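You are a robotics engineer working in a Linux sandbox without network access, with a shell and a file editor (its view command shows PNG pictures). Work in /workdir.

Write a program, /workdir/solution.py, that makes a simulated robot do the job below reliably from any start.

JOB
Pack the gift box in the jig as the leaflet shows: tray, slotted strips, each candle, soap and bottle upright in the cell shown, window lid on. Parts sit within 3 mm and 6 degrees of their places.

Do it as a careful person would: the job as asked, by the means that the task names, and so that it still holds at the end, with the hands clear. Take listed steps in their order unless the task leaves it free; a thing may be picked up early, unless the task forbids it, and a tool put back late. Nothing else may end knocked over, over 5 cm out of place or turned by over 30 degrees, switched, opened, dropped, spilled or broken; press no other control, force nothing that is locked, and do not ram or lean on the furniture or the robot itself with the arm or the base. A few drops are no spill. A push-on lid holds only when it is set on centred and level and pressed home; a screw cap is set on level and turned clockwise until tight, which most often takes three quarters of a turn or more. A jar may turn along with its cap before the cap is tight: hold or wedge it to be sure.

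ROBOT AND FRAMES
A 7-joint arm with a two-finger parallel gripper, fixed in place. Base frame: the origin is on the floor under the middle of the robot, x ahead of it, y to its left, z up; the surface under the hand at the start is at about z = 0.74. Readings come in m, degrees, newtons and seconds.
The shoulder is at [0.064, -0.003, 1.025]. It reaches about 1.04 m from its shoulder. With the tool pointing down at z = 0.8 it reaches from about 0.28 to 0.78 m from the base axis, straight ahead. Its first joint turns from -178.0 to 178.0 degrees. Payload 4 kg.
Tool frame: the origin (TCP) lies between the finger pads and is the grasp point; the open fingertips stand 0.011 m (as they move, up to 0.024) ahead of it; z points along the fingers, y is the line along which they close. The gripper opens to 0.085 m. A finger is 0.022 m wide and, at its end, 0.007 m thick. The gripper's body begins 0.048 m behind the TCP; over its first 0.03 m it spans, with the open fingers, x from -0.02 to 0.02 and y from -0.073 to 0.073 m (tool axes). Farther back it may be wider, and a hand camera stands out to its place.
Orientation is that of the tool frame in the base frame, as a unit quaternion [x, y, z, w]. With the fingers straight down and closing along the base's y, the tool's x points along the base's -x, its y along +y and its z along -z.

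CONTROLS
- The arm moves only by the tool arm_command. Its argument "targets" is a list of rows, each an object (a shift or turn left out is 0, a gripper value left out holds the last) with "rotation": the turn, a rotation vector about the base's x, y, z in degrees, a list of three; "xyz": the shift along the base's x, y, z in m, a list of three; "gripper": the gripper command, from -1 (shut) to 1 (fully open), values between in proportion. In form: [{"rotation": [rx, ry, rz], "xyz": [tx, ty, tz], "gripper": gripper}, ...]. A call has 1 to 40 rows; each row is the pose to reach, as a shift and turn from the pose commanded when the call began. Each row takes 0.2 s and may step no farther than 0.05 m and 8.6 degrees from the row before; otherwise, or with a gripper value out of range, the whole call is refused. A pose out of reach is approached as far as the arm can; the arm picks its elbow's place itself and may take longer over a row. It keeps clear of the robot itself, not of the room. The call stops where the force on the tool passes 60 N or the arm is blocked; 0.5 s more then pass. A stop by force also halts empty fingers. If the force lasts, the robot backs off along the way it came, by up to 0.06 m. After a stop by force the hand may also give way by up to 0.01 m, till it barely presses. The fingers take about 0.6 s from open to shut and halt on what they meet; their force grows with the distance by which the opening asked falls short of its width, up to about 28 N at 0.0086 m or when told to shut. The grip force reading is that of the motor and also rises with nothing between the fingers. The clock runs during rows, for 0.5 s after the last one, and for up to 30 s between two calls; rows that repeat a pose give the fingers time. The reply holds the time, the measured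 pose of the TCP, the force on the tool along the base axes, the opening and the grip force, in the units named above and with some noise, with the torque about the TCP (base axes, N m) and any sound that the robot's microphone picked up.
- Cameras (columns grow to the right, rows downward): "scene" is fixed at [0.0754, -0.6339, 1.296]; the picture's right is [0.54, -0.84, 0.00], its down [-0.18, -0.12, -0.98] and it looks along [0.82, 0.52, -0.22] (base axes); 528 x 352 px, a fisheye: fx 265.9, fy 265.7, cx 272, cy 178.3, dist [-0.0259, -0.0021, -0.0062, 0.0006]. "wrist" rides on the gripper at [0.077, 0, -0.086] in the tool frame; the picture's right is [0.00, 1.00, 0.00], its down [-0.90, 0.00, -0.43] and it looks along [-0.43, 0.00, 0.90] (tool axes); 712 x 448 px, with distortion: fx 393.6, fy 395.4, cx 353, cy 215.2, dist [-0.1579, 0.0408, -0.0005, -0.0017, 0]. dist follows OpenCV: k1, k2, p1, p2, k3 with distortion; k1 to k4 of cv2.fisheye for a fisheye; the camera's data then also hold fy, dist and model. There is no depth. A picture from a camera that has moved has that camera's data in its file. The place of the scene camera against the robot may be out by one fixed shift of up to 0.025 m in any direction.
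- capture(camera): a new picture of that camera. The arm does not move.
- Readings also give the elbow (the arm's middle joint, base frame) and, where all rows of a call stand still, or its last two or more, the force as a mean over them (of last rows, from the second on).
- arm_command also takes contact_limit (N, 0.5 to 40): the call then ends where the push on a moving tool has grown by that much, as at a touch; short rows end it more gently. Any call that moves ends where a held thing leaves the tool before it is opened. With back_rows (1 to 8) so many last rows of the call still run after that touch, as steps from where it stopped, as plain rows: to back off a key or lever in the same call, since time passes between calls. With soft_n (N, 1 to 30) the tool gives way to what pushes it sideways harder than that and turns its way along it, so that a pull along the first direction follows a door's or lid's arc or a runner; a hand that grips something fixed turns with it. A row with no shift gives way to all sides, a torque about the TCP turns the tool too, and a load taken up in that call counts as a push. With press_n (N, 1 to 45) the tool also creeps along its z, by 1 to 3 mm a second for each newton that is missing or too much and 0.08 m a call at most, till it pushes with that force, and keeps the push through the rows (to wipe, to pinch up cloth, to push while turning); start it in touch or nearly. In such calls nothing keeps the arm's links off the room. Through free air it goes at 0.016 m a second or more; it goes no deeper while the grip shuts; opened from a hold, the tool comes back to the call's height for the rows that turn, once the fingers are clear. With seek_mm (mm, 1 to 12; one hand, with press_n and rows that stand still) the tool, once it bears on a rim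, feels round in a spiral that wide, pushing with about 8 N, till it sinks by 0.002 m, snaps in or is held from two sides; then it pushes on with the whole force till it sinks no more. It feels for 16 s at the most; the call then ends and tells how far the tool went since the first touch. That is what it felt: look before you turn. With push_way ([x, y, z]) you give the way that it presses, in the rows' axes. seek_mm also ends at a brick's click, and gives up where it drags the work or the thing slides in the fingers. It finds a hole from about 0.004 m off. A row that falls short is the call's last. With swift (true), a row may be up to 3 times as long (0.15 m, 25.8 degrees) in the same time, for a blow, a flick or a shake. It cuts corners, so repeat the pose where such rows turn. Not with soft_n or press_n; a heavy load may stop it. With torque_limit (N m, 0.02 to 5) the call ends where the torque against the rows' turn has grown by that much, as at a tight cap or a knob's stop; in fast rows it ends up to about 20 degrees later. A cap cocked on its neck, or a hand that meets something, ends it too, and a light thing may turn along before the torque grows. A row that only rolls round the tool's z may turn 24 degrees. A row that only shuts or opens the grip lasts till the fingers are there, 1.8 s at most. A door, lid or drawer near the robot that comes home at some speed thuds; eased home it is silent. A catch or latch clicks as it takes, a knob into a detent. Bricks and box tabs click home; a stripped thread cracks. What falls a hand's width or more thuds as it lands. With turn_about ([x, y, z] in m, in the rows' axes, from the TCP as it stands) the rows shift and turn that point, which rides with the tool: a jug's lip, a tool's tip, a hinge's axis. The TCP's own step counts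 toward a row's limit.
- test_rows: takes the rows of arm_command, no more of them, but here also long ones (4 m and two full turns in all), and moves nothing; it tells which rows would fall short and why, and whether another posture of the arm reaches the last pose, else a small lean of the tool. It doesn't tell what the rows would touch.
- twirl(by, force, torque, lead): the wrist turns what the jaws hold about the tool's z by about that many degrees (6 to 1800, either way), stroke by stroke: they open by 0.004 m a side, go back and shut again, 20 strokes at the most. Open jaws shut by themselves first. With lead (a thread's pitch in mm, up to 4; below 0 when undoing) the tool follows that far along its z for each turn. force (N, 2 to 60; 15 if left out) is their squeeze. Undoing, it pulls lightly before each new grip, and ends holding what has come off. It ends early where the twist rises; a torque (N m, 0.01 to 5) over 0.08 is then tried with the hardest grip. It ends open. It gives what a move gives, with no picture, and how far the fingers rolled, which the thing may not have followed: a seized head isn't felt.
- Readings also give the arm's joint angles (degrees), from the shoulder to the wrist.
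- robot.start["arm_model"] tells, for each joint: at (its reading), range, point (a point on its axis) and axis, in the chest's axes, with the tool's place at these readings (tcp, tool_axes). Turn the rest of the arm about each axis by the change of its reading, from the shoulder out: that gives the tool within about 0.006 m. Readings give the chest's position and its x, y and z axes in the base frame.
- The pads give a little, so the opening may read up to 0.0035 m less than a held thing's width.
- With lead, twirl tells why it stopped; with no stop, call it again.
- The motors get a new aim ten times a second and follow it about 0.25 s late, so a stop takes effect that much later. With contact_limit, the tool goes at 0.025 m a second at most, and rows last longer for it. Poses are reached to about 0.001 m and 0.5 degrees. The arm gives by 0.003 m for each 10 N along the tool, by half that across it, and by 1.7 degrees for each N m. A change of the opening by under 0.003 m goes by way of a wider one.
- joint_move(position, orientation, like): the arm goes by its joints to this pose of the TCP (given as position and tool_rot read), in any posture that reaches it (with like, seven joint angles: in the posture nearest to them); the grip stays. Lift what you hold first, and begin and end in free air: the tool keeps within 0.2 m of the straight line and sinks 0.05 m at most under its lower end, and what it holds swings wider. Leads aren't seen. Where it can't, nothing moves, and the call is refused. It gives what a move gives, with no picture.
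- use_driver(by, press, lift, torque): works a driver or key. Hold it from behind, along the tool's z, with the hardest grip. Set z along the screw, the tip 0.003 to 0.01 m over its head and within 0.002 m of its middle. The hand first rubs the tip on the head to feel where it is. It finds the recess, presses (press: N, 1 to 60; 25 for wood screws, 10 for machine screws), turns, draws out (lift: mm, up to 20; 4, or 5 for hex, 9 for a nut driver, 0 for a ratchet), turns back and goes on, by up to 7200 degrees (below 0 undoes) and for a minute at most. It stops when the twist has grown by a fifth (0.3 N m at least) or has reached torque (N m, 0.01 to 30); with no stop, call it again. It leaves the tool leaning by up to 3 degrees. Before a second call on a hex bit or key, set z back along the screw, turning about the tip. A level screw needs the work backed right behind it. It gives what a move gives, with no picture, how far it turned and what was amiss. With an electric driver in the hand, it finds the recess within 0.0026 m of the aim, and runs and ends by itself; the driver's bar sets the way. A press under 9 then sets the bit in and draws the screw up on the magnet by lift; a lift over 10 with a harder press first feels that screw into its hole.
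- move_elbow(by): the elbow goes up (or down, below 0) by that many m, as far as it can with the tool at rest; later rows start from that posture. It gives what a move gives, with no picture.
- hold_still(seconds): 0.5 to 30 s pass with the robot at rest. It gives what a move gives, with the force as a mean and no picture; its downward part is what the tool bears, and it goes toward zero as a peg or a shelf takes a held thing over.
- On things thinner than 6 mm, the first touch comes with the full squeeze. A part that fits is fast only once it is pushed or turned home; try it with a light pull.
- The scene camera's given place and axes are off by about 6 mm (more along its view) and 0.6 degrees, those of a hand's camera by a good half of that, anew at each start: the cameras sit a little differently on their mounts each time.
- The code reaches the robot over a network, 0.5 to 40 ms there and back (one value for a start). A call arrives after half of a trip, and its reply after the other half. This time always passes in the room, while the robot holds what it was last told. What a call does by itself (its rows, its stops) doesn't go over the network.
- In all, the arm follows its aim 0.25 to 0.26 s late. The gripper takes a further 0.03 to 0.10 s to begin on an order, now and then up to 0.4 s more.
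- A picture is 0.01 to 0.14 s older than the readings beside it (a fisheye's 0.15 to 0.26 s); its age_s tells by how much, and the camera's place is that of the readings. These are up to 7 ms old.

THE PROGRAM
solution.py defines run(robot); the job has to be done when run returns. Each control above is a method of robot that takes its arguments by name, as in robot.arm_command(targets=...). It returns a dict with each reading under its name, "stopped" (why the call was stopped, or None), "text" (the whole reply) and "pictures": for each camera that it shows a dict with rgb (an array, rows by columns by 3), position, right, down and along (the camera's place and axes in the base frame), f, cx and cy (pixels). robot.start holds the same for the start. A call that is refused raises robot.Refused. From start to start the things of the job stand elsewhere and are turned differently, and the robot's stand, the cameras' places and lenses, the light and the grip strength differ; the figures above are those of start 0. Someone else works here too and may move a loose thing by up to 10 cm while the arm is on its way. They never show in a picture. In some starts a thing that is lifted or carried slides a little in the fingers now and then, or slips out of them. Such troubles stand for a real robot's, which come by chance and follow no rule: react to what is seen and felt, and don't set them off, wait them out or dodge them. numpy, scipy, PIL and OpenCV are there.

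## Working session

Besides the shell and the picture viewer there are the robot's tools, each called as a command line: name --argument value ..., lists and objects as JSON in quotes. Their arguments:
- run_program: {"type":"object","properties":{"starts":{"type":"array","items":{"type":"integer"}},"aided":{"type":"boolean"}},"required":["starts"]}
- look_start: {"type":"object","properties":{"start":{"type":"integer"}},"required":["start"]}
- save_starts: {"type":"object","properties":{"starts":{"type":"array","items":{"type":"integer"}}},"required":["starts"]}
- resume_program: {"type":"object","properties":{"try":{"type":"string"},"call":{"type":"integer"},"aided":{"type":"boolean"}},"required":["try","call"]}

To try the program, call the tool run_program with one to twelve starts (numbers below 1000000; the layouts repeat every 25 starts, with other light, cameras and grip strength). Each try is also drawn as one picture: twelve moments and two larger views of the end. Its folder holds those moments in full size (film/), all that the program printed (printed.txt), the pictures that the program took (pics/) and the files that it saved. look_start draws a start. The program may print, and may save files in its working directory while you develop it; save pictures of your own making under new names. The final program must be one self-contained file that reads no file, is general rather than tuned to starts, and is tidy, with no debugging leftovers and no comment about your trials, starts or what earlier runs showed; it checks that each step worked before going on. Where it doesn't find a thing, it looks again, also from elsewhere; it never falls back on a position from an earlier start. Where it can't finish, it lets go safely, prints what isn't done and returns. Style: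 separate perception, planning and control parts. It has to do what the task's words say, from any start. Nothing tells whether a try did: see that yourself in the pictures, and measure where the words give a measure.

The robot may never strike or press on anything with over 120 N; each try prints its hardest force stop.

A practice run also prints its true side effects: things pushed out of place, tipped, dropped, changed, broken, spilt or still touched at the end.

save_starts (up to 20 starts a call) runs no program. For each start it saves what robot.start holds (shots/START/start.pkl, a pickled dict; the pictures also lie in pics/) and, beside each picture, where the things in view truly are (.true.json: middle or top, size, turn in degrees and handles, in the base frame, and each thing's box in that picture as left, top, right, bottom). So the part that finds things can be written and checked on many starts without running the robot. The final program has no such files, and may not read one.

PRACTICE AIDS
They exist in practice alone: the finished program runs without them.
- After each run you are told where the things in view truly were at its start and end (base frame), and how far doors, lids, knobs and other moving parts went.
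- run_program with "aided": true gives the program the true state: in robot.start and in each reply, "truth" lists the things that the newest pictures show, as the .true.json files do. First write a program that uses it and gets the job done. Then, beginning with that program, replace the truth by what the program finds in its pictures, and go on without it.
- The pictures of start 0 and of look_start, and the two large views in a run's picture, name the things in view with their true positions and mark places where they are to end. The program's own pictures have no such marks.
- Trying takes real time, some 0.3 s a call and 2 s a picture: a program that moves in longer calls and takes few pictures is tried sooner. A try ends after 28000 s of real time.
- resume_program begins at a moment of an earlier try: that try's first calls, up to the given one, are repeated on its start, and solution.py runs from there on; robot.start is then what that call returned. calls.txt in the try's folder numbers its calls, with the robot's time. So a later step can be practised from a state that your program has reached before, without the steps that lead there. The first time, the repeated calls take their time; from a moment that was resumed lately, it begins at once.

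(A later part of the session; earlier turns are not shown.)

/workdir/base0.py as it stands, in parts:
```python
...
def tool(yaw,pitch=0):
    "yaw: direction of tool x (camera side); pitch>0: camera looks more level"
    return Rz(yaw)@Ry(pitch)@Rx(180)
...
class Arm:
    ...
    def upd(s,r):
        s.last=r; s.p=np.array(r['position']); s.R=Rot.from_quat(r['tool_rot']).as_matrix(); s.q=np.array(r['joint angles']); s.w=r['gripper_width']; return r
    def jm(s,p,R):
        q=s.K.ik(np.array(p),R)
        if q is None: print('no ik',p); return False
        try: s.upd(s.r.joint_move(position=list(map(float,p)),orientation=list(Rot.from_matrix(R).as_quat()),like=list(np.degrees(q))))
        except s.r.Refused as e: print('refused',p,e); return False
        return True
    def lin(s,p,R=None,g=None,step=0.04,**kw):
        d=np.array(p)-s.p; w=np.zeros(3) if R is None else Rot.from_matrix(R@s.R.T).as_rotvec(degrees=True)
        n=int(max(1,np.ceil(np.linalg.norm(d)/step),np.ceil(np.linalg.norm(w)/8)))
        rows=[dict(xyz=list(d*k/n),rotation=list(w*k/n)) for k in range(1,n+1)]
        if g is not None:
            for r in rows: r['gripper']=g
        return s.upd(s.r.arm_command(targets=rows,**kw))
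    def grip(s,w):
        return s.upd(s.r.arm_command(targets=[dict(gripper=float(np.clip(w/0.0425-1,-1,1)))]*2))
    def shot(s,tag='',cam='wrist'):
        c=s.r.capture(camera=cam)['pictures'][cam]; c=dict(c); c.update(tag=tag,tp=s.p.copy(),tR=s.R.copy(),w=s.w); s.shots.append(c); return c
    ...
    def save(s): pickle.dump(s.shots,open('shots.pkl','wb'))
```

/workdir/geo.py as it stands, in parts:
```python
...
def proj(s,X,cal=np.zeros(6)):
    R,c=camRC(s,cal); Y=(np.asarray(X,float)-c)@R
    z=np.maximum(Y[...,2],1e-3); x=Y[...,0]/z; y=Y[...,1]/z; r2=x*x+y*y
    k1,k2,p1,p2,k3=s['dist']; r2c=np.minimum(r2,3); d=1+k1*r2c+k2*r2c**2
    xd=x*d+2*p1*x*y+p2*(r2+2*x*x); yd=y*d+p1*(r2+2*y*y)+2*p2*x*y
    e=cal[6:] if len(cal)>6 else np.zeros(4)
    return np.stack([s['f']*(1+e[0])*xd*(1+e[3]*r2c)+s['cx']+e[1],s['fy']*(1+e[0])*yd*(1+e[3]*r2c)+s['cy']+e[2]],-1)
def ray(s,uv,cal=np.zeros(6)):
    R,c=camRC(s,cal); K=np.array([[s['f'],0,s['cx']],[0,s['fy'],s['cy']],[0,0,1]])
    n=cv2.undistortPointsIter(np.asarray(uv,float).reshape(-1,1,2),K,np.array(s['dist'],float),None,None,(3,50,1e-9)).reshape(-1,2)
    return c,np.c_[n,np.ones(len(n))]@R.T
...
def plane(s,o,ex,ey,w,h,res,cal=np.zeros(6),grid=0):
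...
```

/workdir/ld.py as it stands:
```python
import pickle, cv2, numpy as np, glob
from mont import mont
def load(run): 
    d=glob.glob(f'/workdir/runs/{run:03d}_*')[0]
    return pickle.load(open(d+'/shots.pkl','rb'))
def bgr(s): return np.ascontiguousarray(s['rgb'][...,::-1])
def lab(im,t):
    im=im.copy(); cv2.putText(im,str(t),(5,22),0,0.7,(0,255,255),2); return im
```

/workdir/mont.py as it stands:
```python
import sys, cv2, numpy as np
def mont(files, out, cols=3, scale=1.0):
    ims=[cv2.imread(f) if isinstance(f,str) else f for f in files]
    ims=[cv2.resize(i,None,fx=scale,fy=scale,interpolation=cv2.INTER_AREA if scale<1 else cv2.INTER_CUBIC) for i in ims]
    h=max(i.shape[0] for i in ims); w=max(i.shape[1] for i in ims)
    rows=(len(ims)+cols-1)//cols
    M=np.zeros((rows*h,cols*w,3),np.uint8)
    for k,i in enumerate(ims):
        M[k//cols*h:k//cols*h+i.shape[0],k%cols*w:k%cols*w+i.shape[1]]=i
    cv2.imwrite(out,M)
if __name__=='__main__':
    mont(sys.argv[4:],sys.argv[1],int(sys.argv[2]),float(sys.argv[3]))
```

View /workdir/v/a.png

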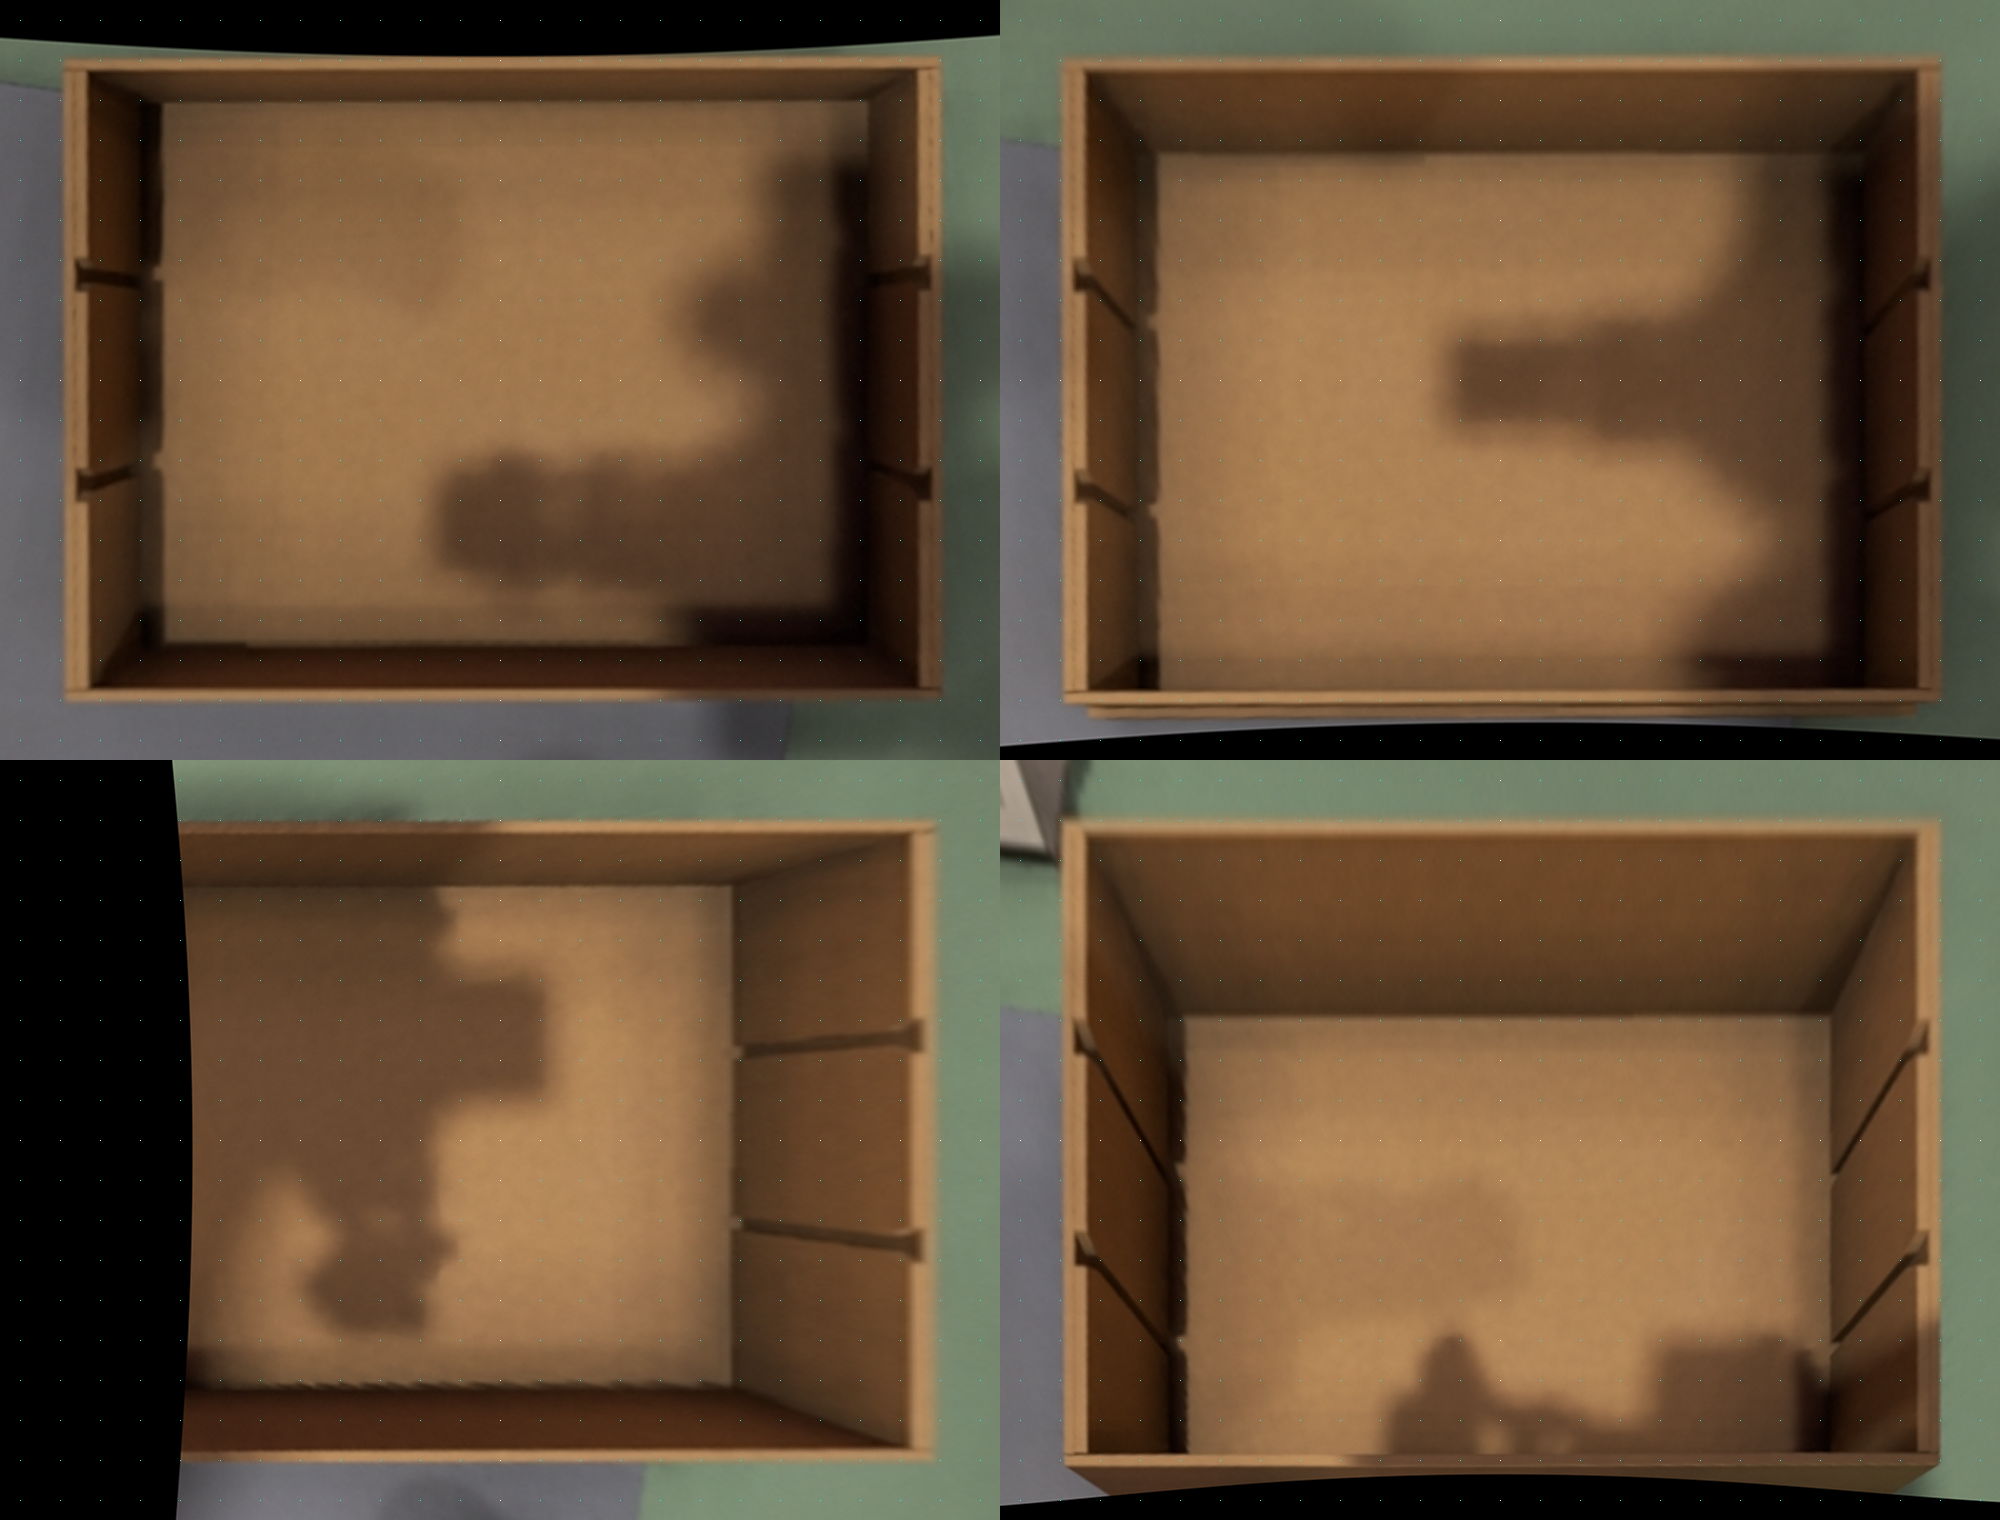

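View /workdir/v/b.png

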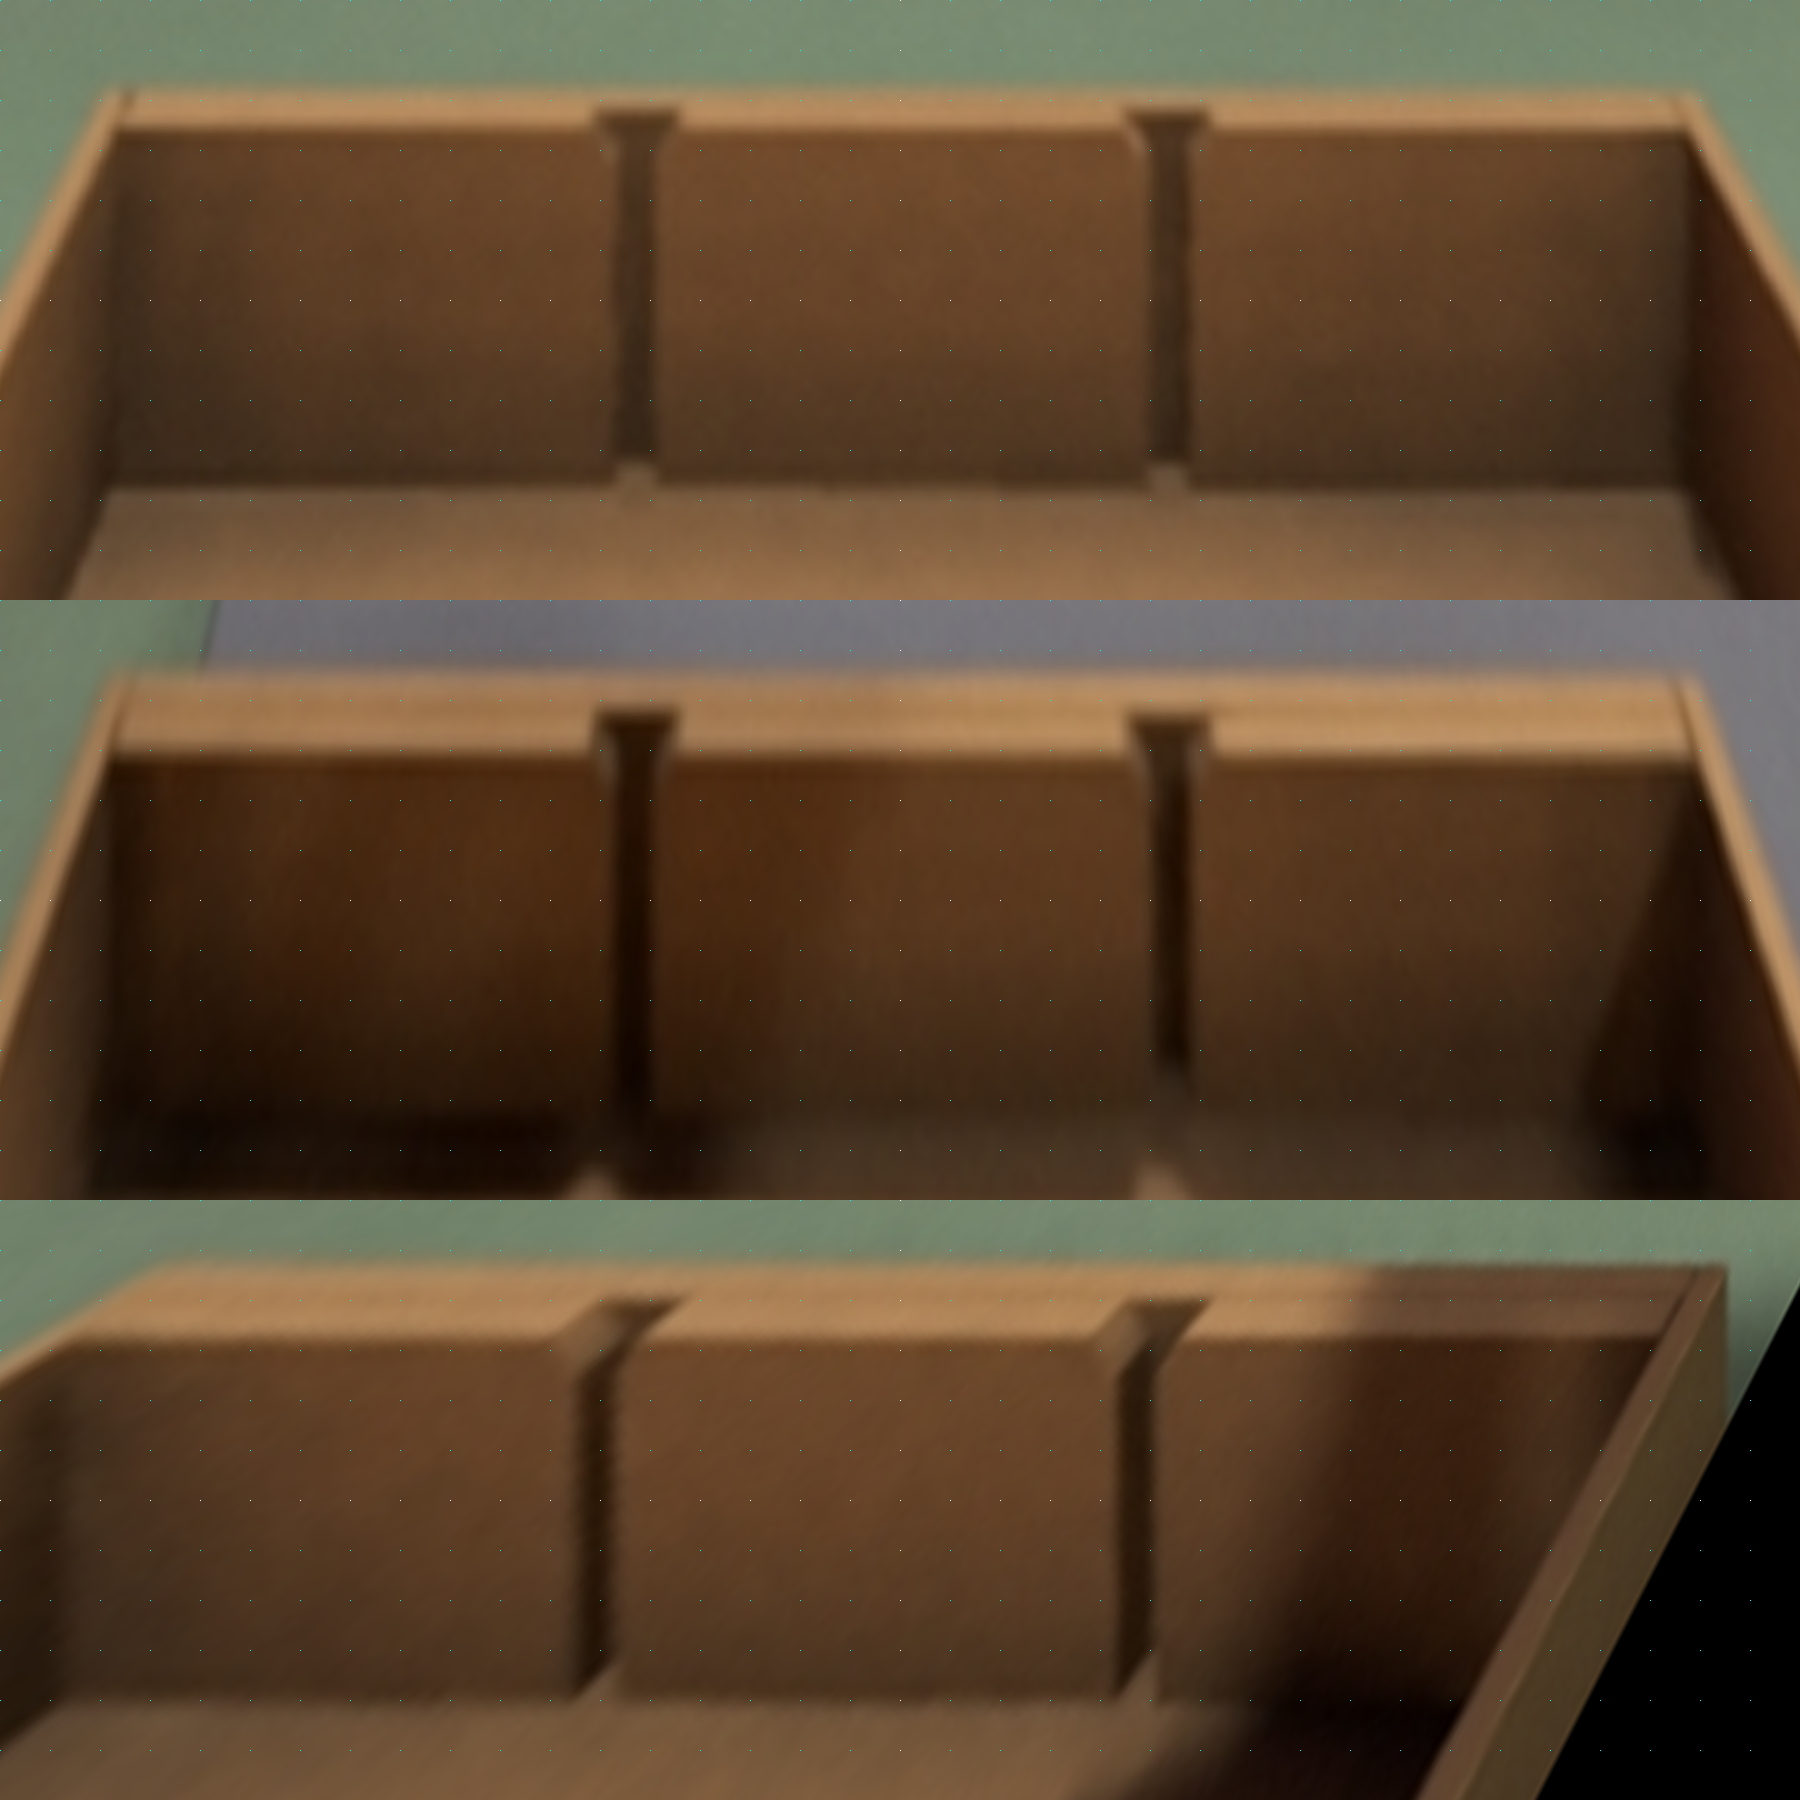

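```bash
cd /workdir; cat > t.py <<'E'
from geo import *
S=load(5); cal=np.load('x5.npy')[:6]
def tri(obs):
    A=np.zeros((3,3));b=np.zeros(3)
    for i,uv in obs:
        c,d=ray(S[i],[uv],cal); d=d[0]/np.linalg.norm(d[0]); M=np.eye(3)-np.outer(d,d); A+=M;b+=M@c
    X=np.linalg.solve(A,b); return X,[np.round(proj(S[i],X,cal)-uv,1) for i,uv in obs]
f=lambda u,v,c,r:((u-655*c)/0.92,(v-412*r)/0.92)
print(tri([(21,f(1743,528,2,1)),(22,f(206,959,0,2)),(23,f(823,881,1,2)),(24,f(1480,962,2,2))]))
print(tri([(21,f(1374,496,2,1)),(22,f(556,984,0,2)),(23,f(1114,1067,1,2)),(24,f(1912,984,2,2))]))
print(tri([(22,f(326,1069,0,2)),(23,f(860,1048,1,2)),(24,f(1633,1052,2,2))]))
print(tri([(21,f(1536,500,2,1)),(22,f(404,980,0,2)),(23,f(1026,1021,1,2)),(24,f(1733,986,2,2))]))
a=np.radians(-92); ex=np.array([np.cos(a),np.sin(a),0]); ey=np.array([np.sin(a),-np.cos(a),0])
mont([plane(S[19],[0.505,0.479,0.762],ex,[0,0,-1],0.24,0.06,0.000125,cal,grid=0.005),plane(S[19],[0.439,0.481,0.762],ex,[0,0,-1],0.24,0.06,0.000125,cal,grid=0.005),plane(S[16],[0.47,0.48,0.78],ex,ey,0.24,0.14,0.000125,cal,grid=0.005)[:480],plane(S[16],[0.47,0.48,0.78],ex,ey,0.24,0.14,0.000125,cal,grid=0.005)[480:960]],'v/b.png',1)
E
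python3 t.py
```

```text
(array([0.7048, 0.3997, 0.8054]), [array([0. , 0.5]), array([-0.3,  0.8]), array([-0.1,  0.4]), array([ 0.5, -0.9])])
(array([0.737 , 0.6789, 0.793 ]), [array([-1. , -0.4]), array([-0.7, -1.1]), array([0.1, 1.1]), array([-0.7, -0.7])])
(array([0.8541, 0.4845, 0.7898]), [array([-0.7,  0.8]), array([ 0.7, -0. ]), array([ 0.2, -0.6])])
(array([0.7227, 0.5426, 0.8082]), [array([0.7, 1.2]), array([0.8, 0.1]), array([-1.7,  1. ]), array([ 0.7, -0.8])])
```

View /workdir/v/b.png

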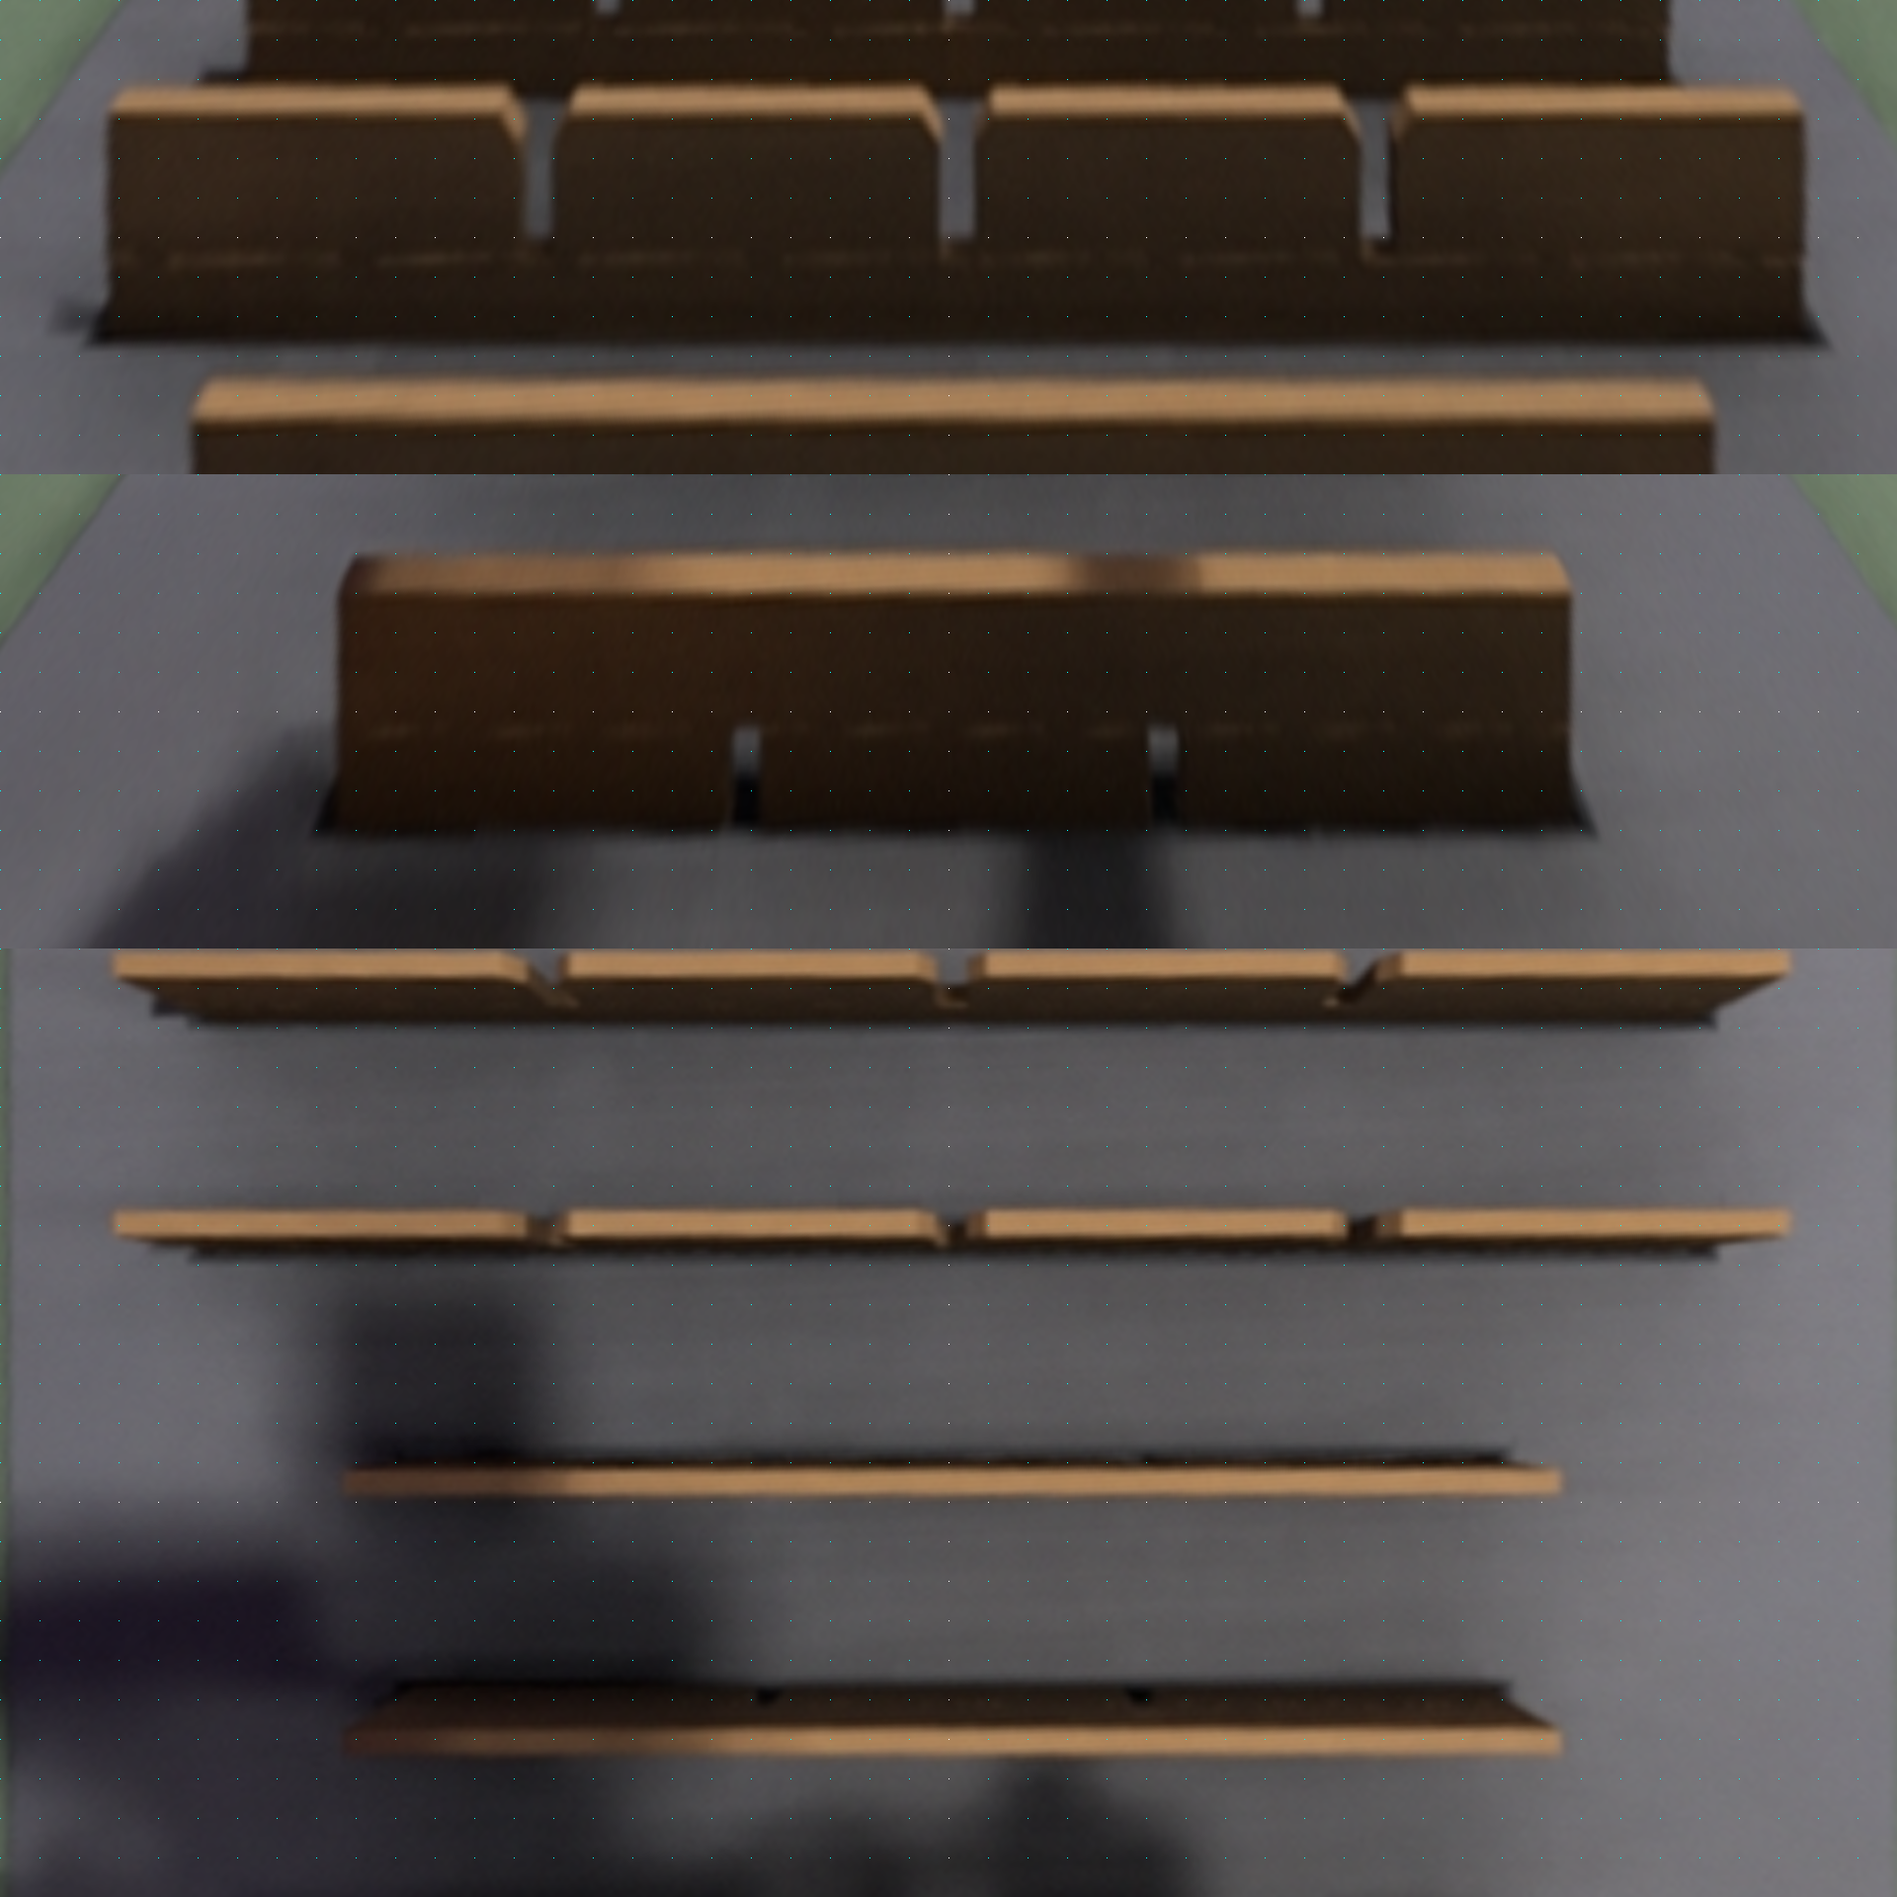

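```bash
cd /workdir; cat base0.py > solution.py; cat >> solution.py <<'E'
def run(robot):
    A=Arm(robot); t0=time.time()
    def T(n): print(n,round(time.time()-t0,1),A.last['time'],A.p,A.q,A.last['tool_rot'],A.last['stopped'])
    p0=A.p.copy()
    A.lin(p0+[0,-0.1,0]); T('lin')
    for k in range(3): A.upd(robot.hold_still(seconds=0.5)); T('hold')
    A.upd(robot.arm_command(targets=[dict(xyz=[0,0.001,0])])); T('1mm')
    A.upd(robot.arm_command(targets=[dict(xyz=[0,0.0005,0])])); T('.5mm')
    A.upd(robot.arm_command(targets=[dict(xyz=[0,-0.0005,0])])); T('-.5mm')
    A.upd(robot.arm_command(targets=[dict(xyz=[0,0,0])])); T('0mm')
    A.upd(robot.hold_still(seconds=5)); T('hold5')
    A.jm([0.55,-0.1,1.0],tool(-10,-15)); T('jm')
    for k in range(2): A.upd(robot.hold_still(seconds=0.5)); T('hold')
    A.shot('a'); T('shot'); A.shot('s','scene'); T('scene')
    A.jm([0.6,-0.1,1.2],tool(-90,60)); T('jm'); A.shot('b')
    A.jm([0.6,-0.1,1.3],tool(-60,75)); T('jm'); A.shot('b')
    A.jm([0.6,-0.1,1.3],tool(-30,60)); T('jm'); A.shot('b')
    A.jm([0.55,0.2,1.0],tool(20,0)); T('jm'); A.shot('s','scene')
    A.lin([0.62,0.3,0.9],tool(30,0)); T('lin'); A.shot('s','scene')
    A.lin([0.62,0.3,0.9],tool(110,0)); T('lin'); A.shot('s','scene')
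    A.grip(0.038); T('g');print(A.w); A.shot('s','scene'); A.shot('w')
    A.grip(0.02); T('g');print(A.w); A.shot('s','scene'); A.shot('w')
    A.grip(0.0); T('g');print(A.w,A.last['grasp_force']); A.shot('s','scene'); A.shot('w')
    A.save()
E
```

```text
(no output)
```

run_program --starts '[2]'

```text
start 2: the program ran to its end; ended at 34 s after 32 calls; force stops 0; side effects: none; picture: runs/006_start2/film.png
truly, at the start (base frame, m): kraft tray middle [0.768, -0.137, 0.766], turned -90.0 degrees; long strip middle [0.602, 0.525, 0.762], turned -93.0 degrees; long strip middle [0.635, 0.523, 0.762], turned -93.0 degrees; short strip middle [0.503, 0.529, 0.762], turned -93.0 degrees; short strip middle [0.536, 0.528, 0.762], turned -93.0 degrees; short strip middle [0.569, 0.526, 0.762], turned -93.0 degrees; green candle middle [0.566, -0.154, 0.772], turned 89.0 degrees; oil bottle middle [0.57, -0.102, 0.776], turned -90.0 degrees; pink soap middle [0.493, 0.074, 0.767], turned 123.0 degrees; green candle middle [0.488, -0.273, 0.772], turned -90.0 degrees; oil bottle middle [0.513, 0.168, 0.77], turned -19.0 degrees; pink soap middle [0.749, -0.324, 0.767], turned 64.0 degrees; green candle middle [0.533, -0.334, 0.766], turned 85.0 degrees; oil bottle middle [0.608, -0.327, 0.77], turned -155.0 degrees; pink soap middle [0.504, 0.013, 0.771], turned -56.0 degrees; green candle middle [0.502, -0.166, 0.772], turned -117.0 degrees
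truly, at the end (base frame, m): kraft tray middle [0.768, -0.137, 0.766], turned -90.0 degrees; long strip middle [0.602, 0.525, 0.762], turned -93.0 degrees; long strip middle [0.635, 0.523, 0.762], turned -93.0 degrees; short strip middle [0.503, 0.529, 0.762], turned -93.0 degrees; short strip middle [0.536, 0.528, 0.762], turned -93.0 degrees; short strip middle [0.569, 0.526, 0.762], turned -93.0 degrees; green candle middle [0.566, -0.154, 0.772], turned 89.0 degrees; oil bottle middle [0.57, -0.102, 0.776], turned -90.0 degrees; pink soap middle [0.493, 0.074, 0.767], turned 123.0 degrees; green candle middle [0.488, -0.273, 0.772], turned -90.0 degrees; oil bottle middle [0.513, 0.168, 0.77], turned -19.0 degrees; pink soap middle [0.749, -0.324, 0.767], turned 64.0 degrees; green candle middle [0.533, -0.334, 0.766], turned 85.0 degrees; oil bottle middle [0.608, -0.327, 0.77], turned -155.0 degrees; pink soap middle [0.504, 0.013, 0.771], turned -56.0 degrees; green candle middle [0.502, -0.166, 0.772], turned -117.0 degrees
7  -4.2 102.4   0.4  71.9 139.9] [0.0, 1.0, 0.0, 0.0] None
hold 2.6 3.2 [0.3212 0.2174 1.0361] [ 35.7   5.7  -4.2 102.4   0.4  71.9 139.9] [0.0, 1.0, 0.0, 0.0] None
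hold 3.5 4.2 [0.3212 0.2174 1.0361] [ 35.7   5.7  -4.2 102.4   0.4  71.9 139.9] [0.0, 1.0, 0.0, 0.0] None
1mm 4.1 4.9 [0.3207 0.2191 1.0365] [ 35.9   5.8  -4.4 102.3   0.5  71.9 139.6] [0.0, 1.0, 0.0, 0.0] None
.5mm 4.8 5.6 [0.3217 0.2197 1.0365] [ 35.9   6.   -4.4 102.1   0.5  71.9 139.7] [0.0, 1.0, 0.0, 0.0] None
-.5mm 6.2 6.4 [0.3216 0.2189 1.0366] [ 35.8   5.9  -4.3 102.2   0.5  71.9 139.8] [0.0, 1.0, 0.0, 0.0] None
0mm 6.8 7.1 [0.3216 0.219  1.0367] [ 35.8   5.9  -4.3 102.2   0.5  71.9 139.8] [0.0, 1.0, 0.0, 0.0] None
hold5 9.8 12.6 [0.3215 0.219  1.0367] [ 35.8   5.9  -4.3 102.2   0.5  71.9 139.8] [0.0, 1.0, 0.0, 0.0] None
jm 16.0 20.2 [ 0.5503 -0.0994  0.9999] [-10.4  18.2   1.9  95.4  -1.4  51.4   3.1] [0.988, -0.085, 0.13, 0.012] None
hold 17.6 21.2 [ 0.5503 -0.0993  1.0001] [-10.4  18.2   1.9  95.4  -1.4  51.4   3.1] [0.988, -0.084, 0.131, 0.013] None
hold 18.2 22.2 [ 0.5503 -0.0993  1.    ] [-10.4  18.2   1.9  95.4  -1.4  51.4   3.1] [0.988, -0.084, 0.131, 0.013] None
shot 19.6 22.2 [ 0.5503 -0.0993  1.    ] [-10.4  18.2   1.9  95.4  -1.4  51.4   3.1] [0.988, -0.084, 0.131, 0.013] None
scene 20.8 22.2 [ 0.5503 -0.0993  1.    ] [-10.4  18.2   1.9  95.4  -1.4  51.4   3.1] [0.988, -0.084, 0.131, 0.013] None
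no ik [0.6, -0.1, 1.2]
jm 20.8 22.2 [ 0.5503 -0.0993  1.    ] [-10.4  18.2   1.9  95.4  -1.4  51.4   3.1] [0.988, -0.084, 0.131, 0.013] None
no ik [0.6, -0.1, 1.3]
jm 21.8 22.2 [ 0.5503 -0.0993  1.    ] [-10.4  18.2   1.9  95.4  -1.4  51.4   3.1] [0.988, -0.084, 0.131, 0.013] None
no ik [0.6, -0.1, 1.3]
jm 22.9 22.2 [ 0.5503 -0.0993  1.    ] [-10.4  18.2   1.9  95.4  -1.4  51.4   3.1] [0.988, -0.084, 0.131, 0.013] None
jm 25.7 24.9 [0.5497 0.2004 1.0002] [21.8 32.  -0.6 71.2  0.4 76.8 -2.4] [0.985, 0.174, 0.0, 0.001] None
lin 28.7 27.0 [0.6217 0.3012 0.8983] [27.1 52.1 -2.4 51.8  1.9 75.9  0.8] [0.966, 0.258, 0.001, -0.001] None
lin 31.6 29.9 [0.6181 0.2983 0.9024] [ 20.6  52.9 -19.4  52.2  15.8  77.1  74. ] [0.572, 0.82, -0.001, 0.0] None
g 34.3 32.0 [0.6184 0.2983 0.9023] [ 20.6  52.8 -19.4  52.3  15.8  77.   74. ] [0.572, 0.82, 0.0, 0.0] None
0.0386
g 37.8 33.1 [0.6184 0.2983 0.9023] [ 20.6  52.8 -19.4  52.3  15.8  77.   74. ] [0.572, 0.82, 0.0, 0.0] None
0.0205
g 41.3 34.3 [0.6184 0.2983 0.9023] [ 20.6  52.8 -19.4  52.3  15.8  77.   74. ] [0.572, 0.82, 0.0, 0.0] None
0.0001 16.1
```

```bash
cd /workdir; python3 -c "
from ld import *
S=load(6)
mont([lab(bgr(s),i) if s['tag']!='s' else lab(cv2.resize(bgr(s),None,fx=1.3,fy=1.3),i) for i,s in enumerate(S)],'v/a.png',3,0.92)
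"
```

```text
(no output)
```

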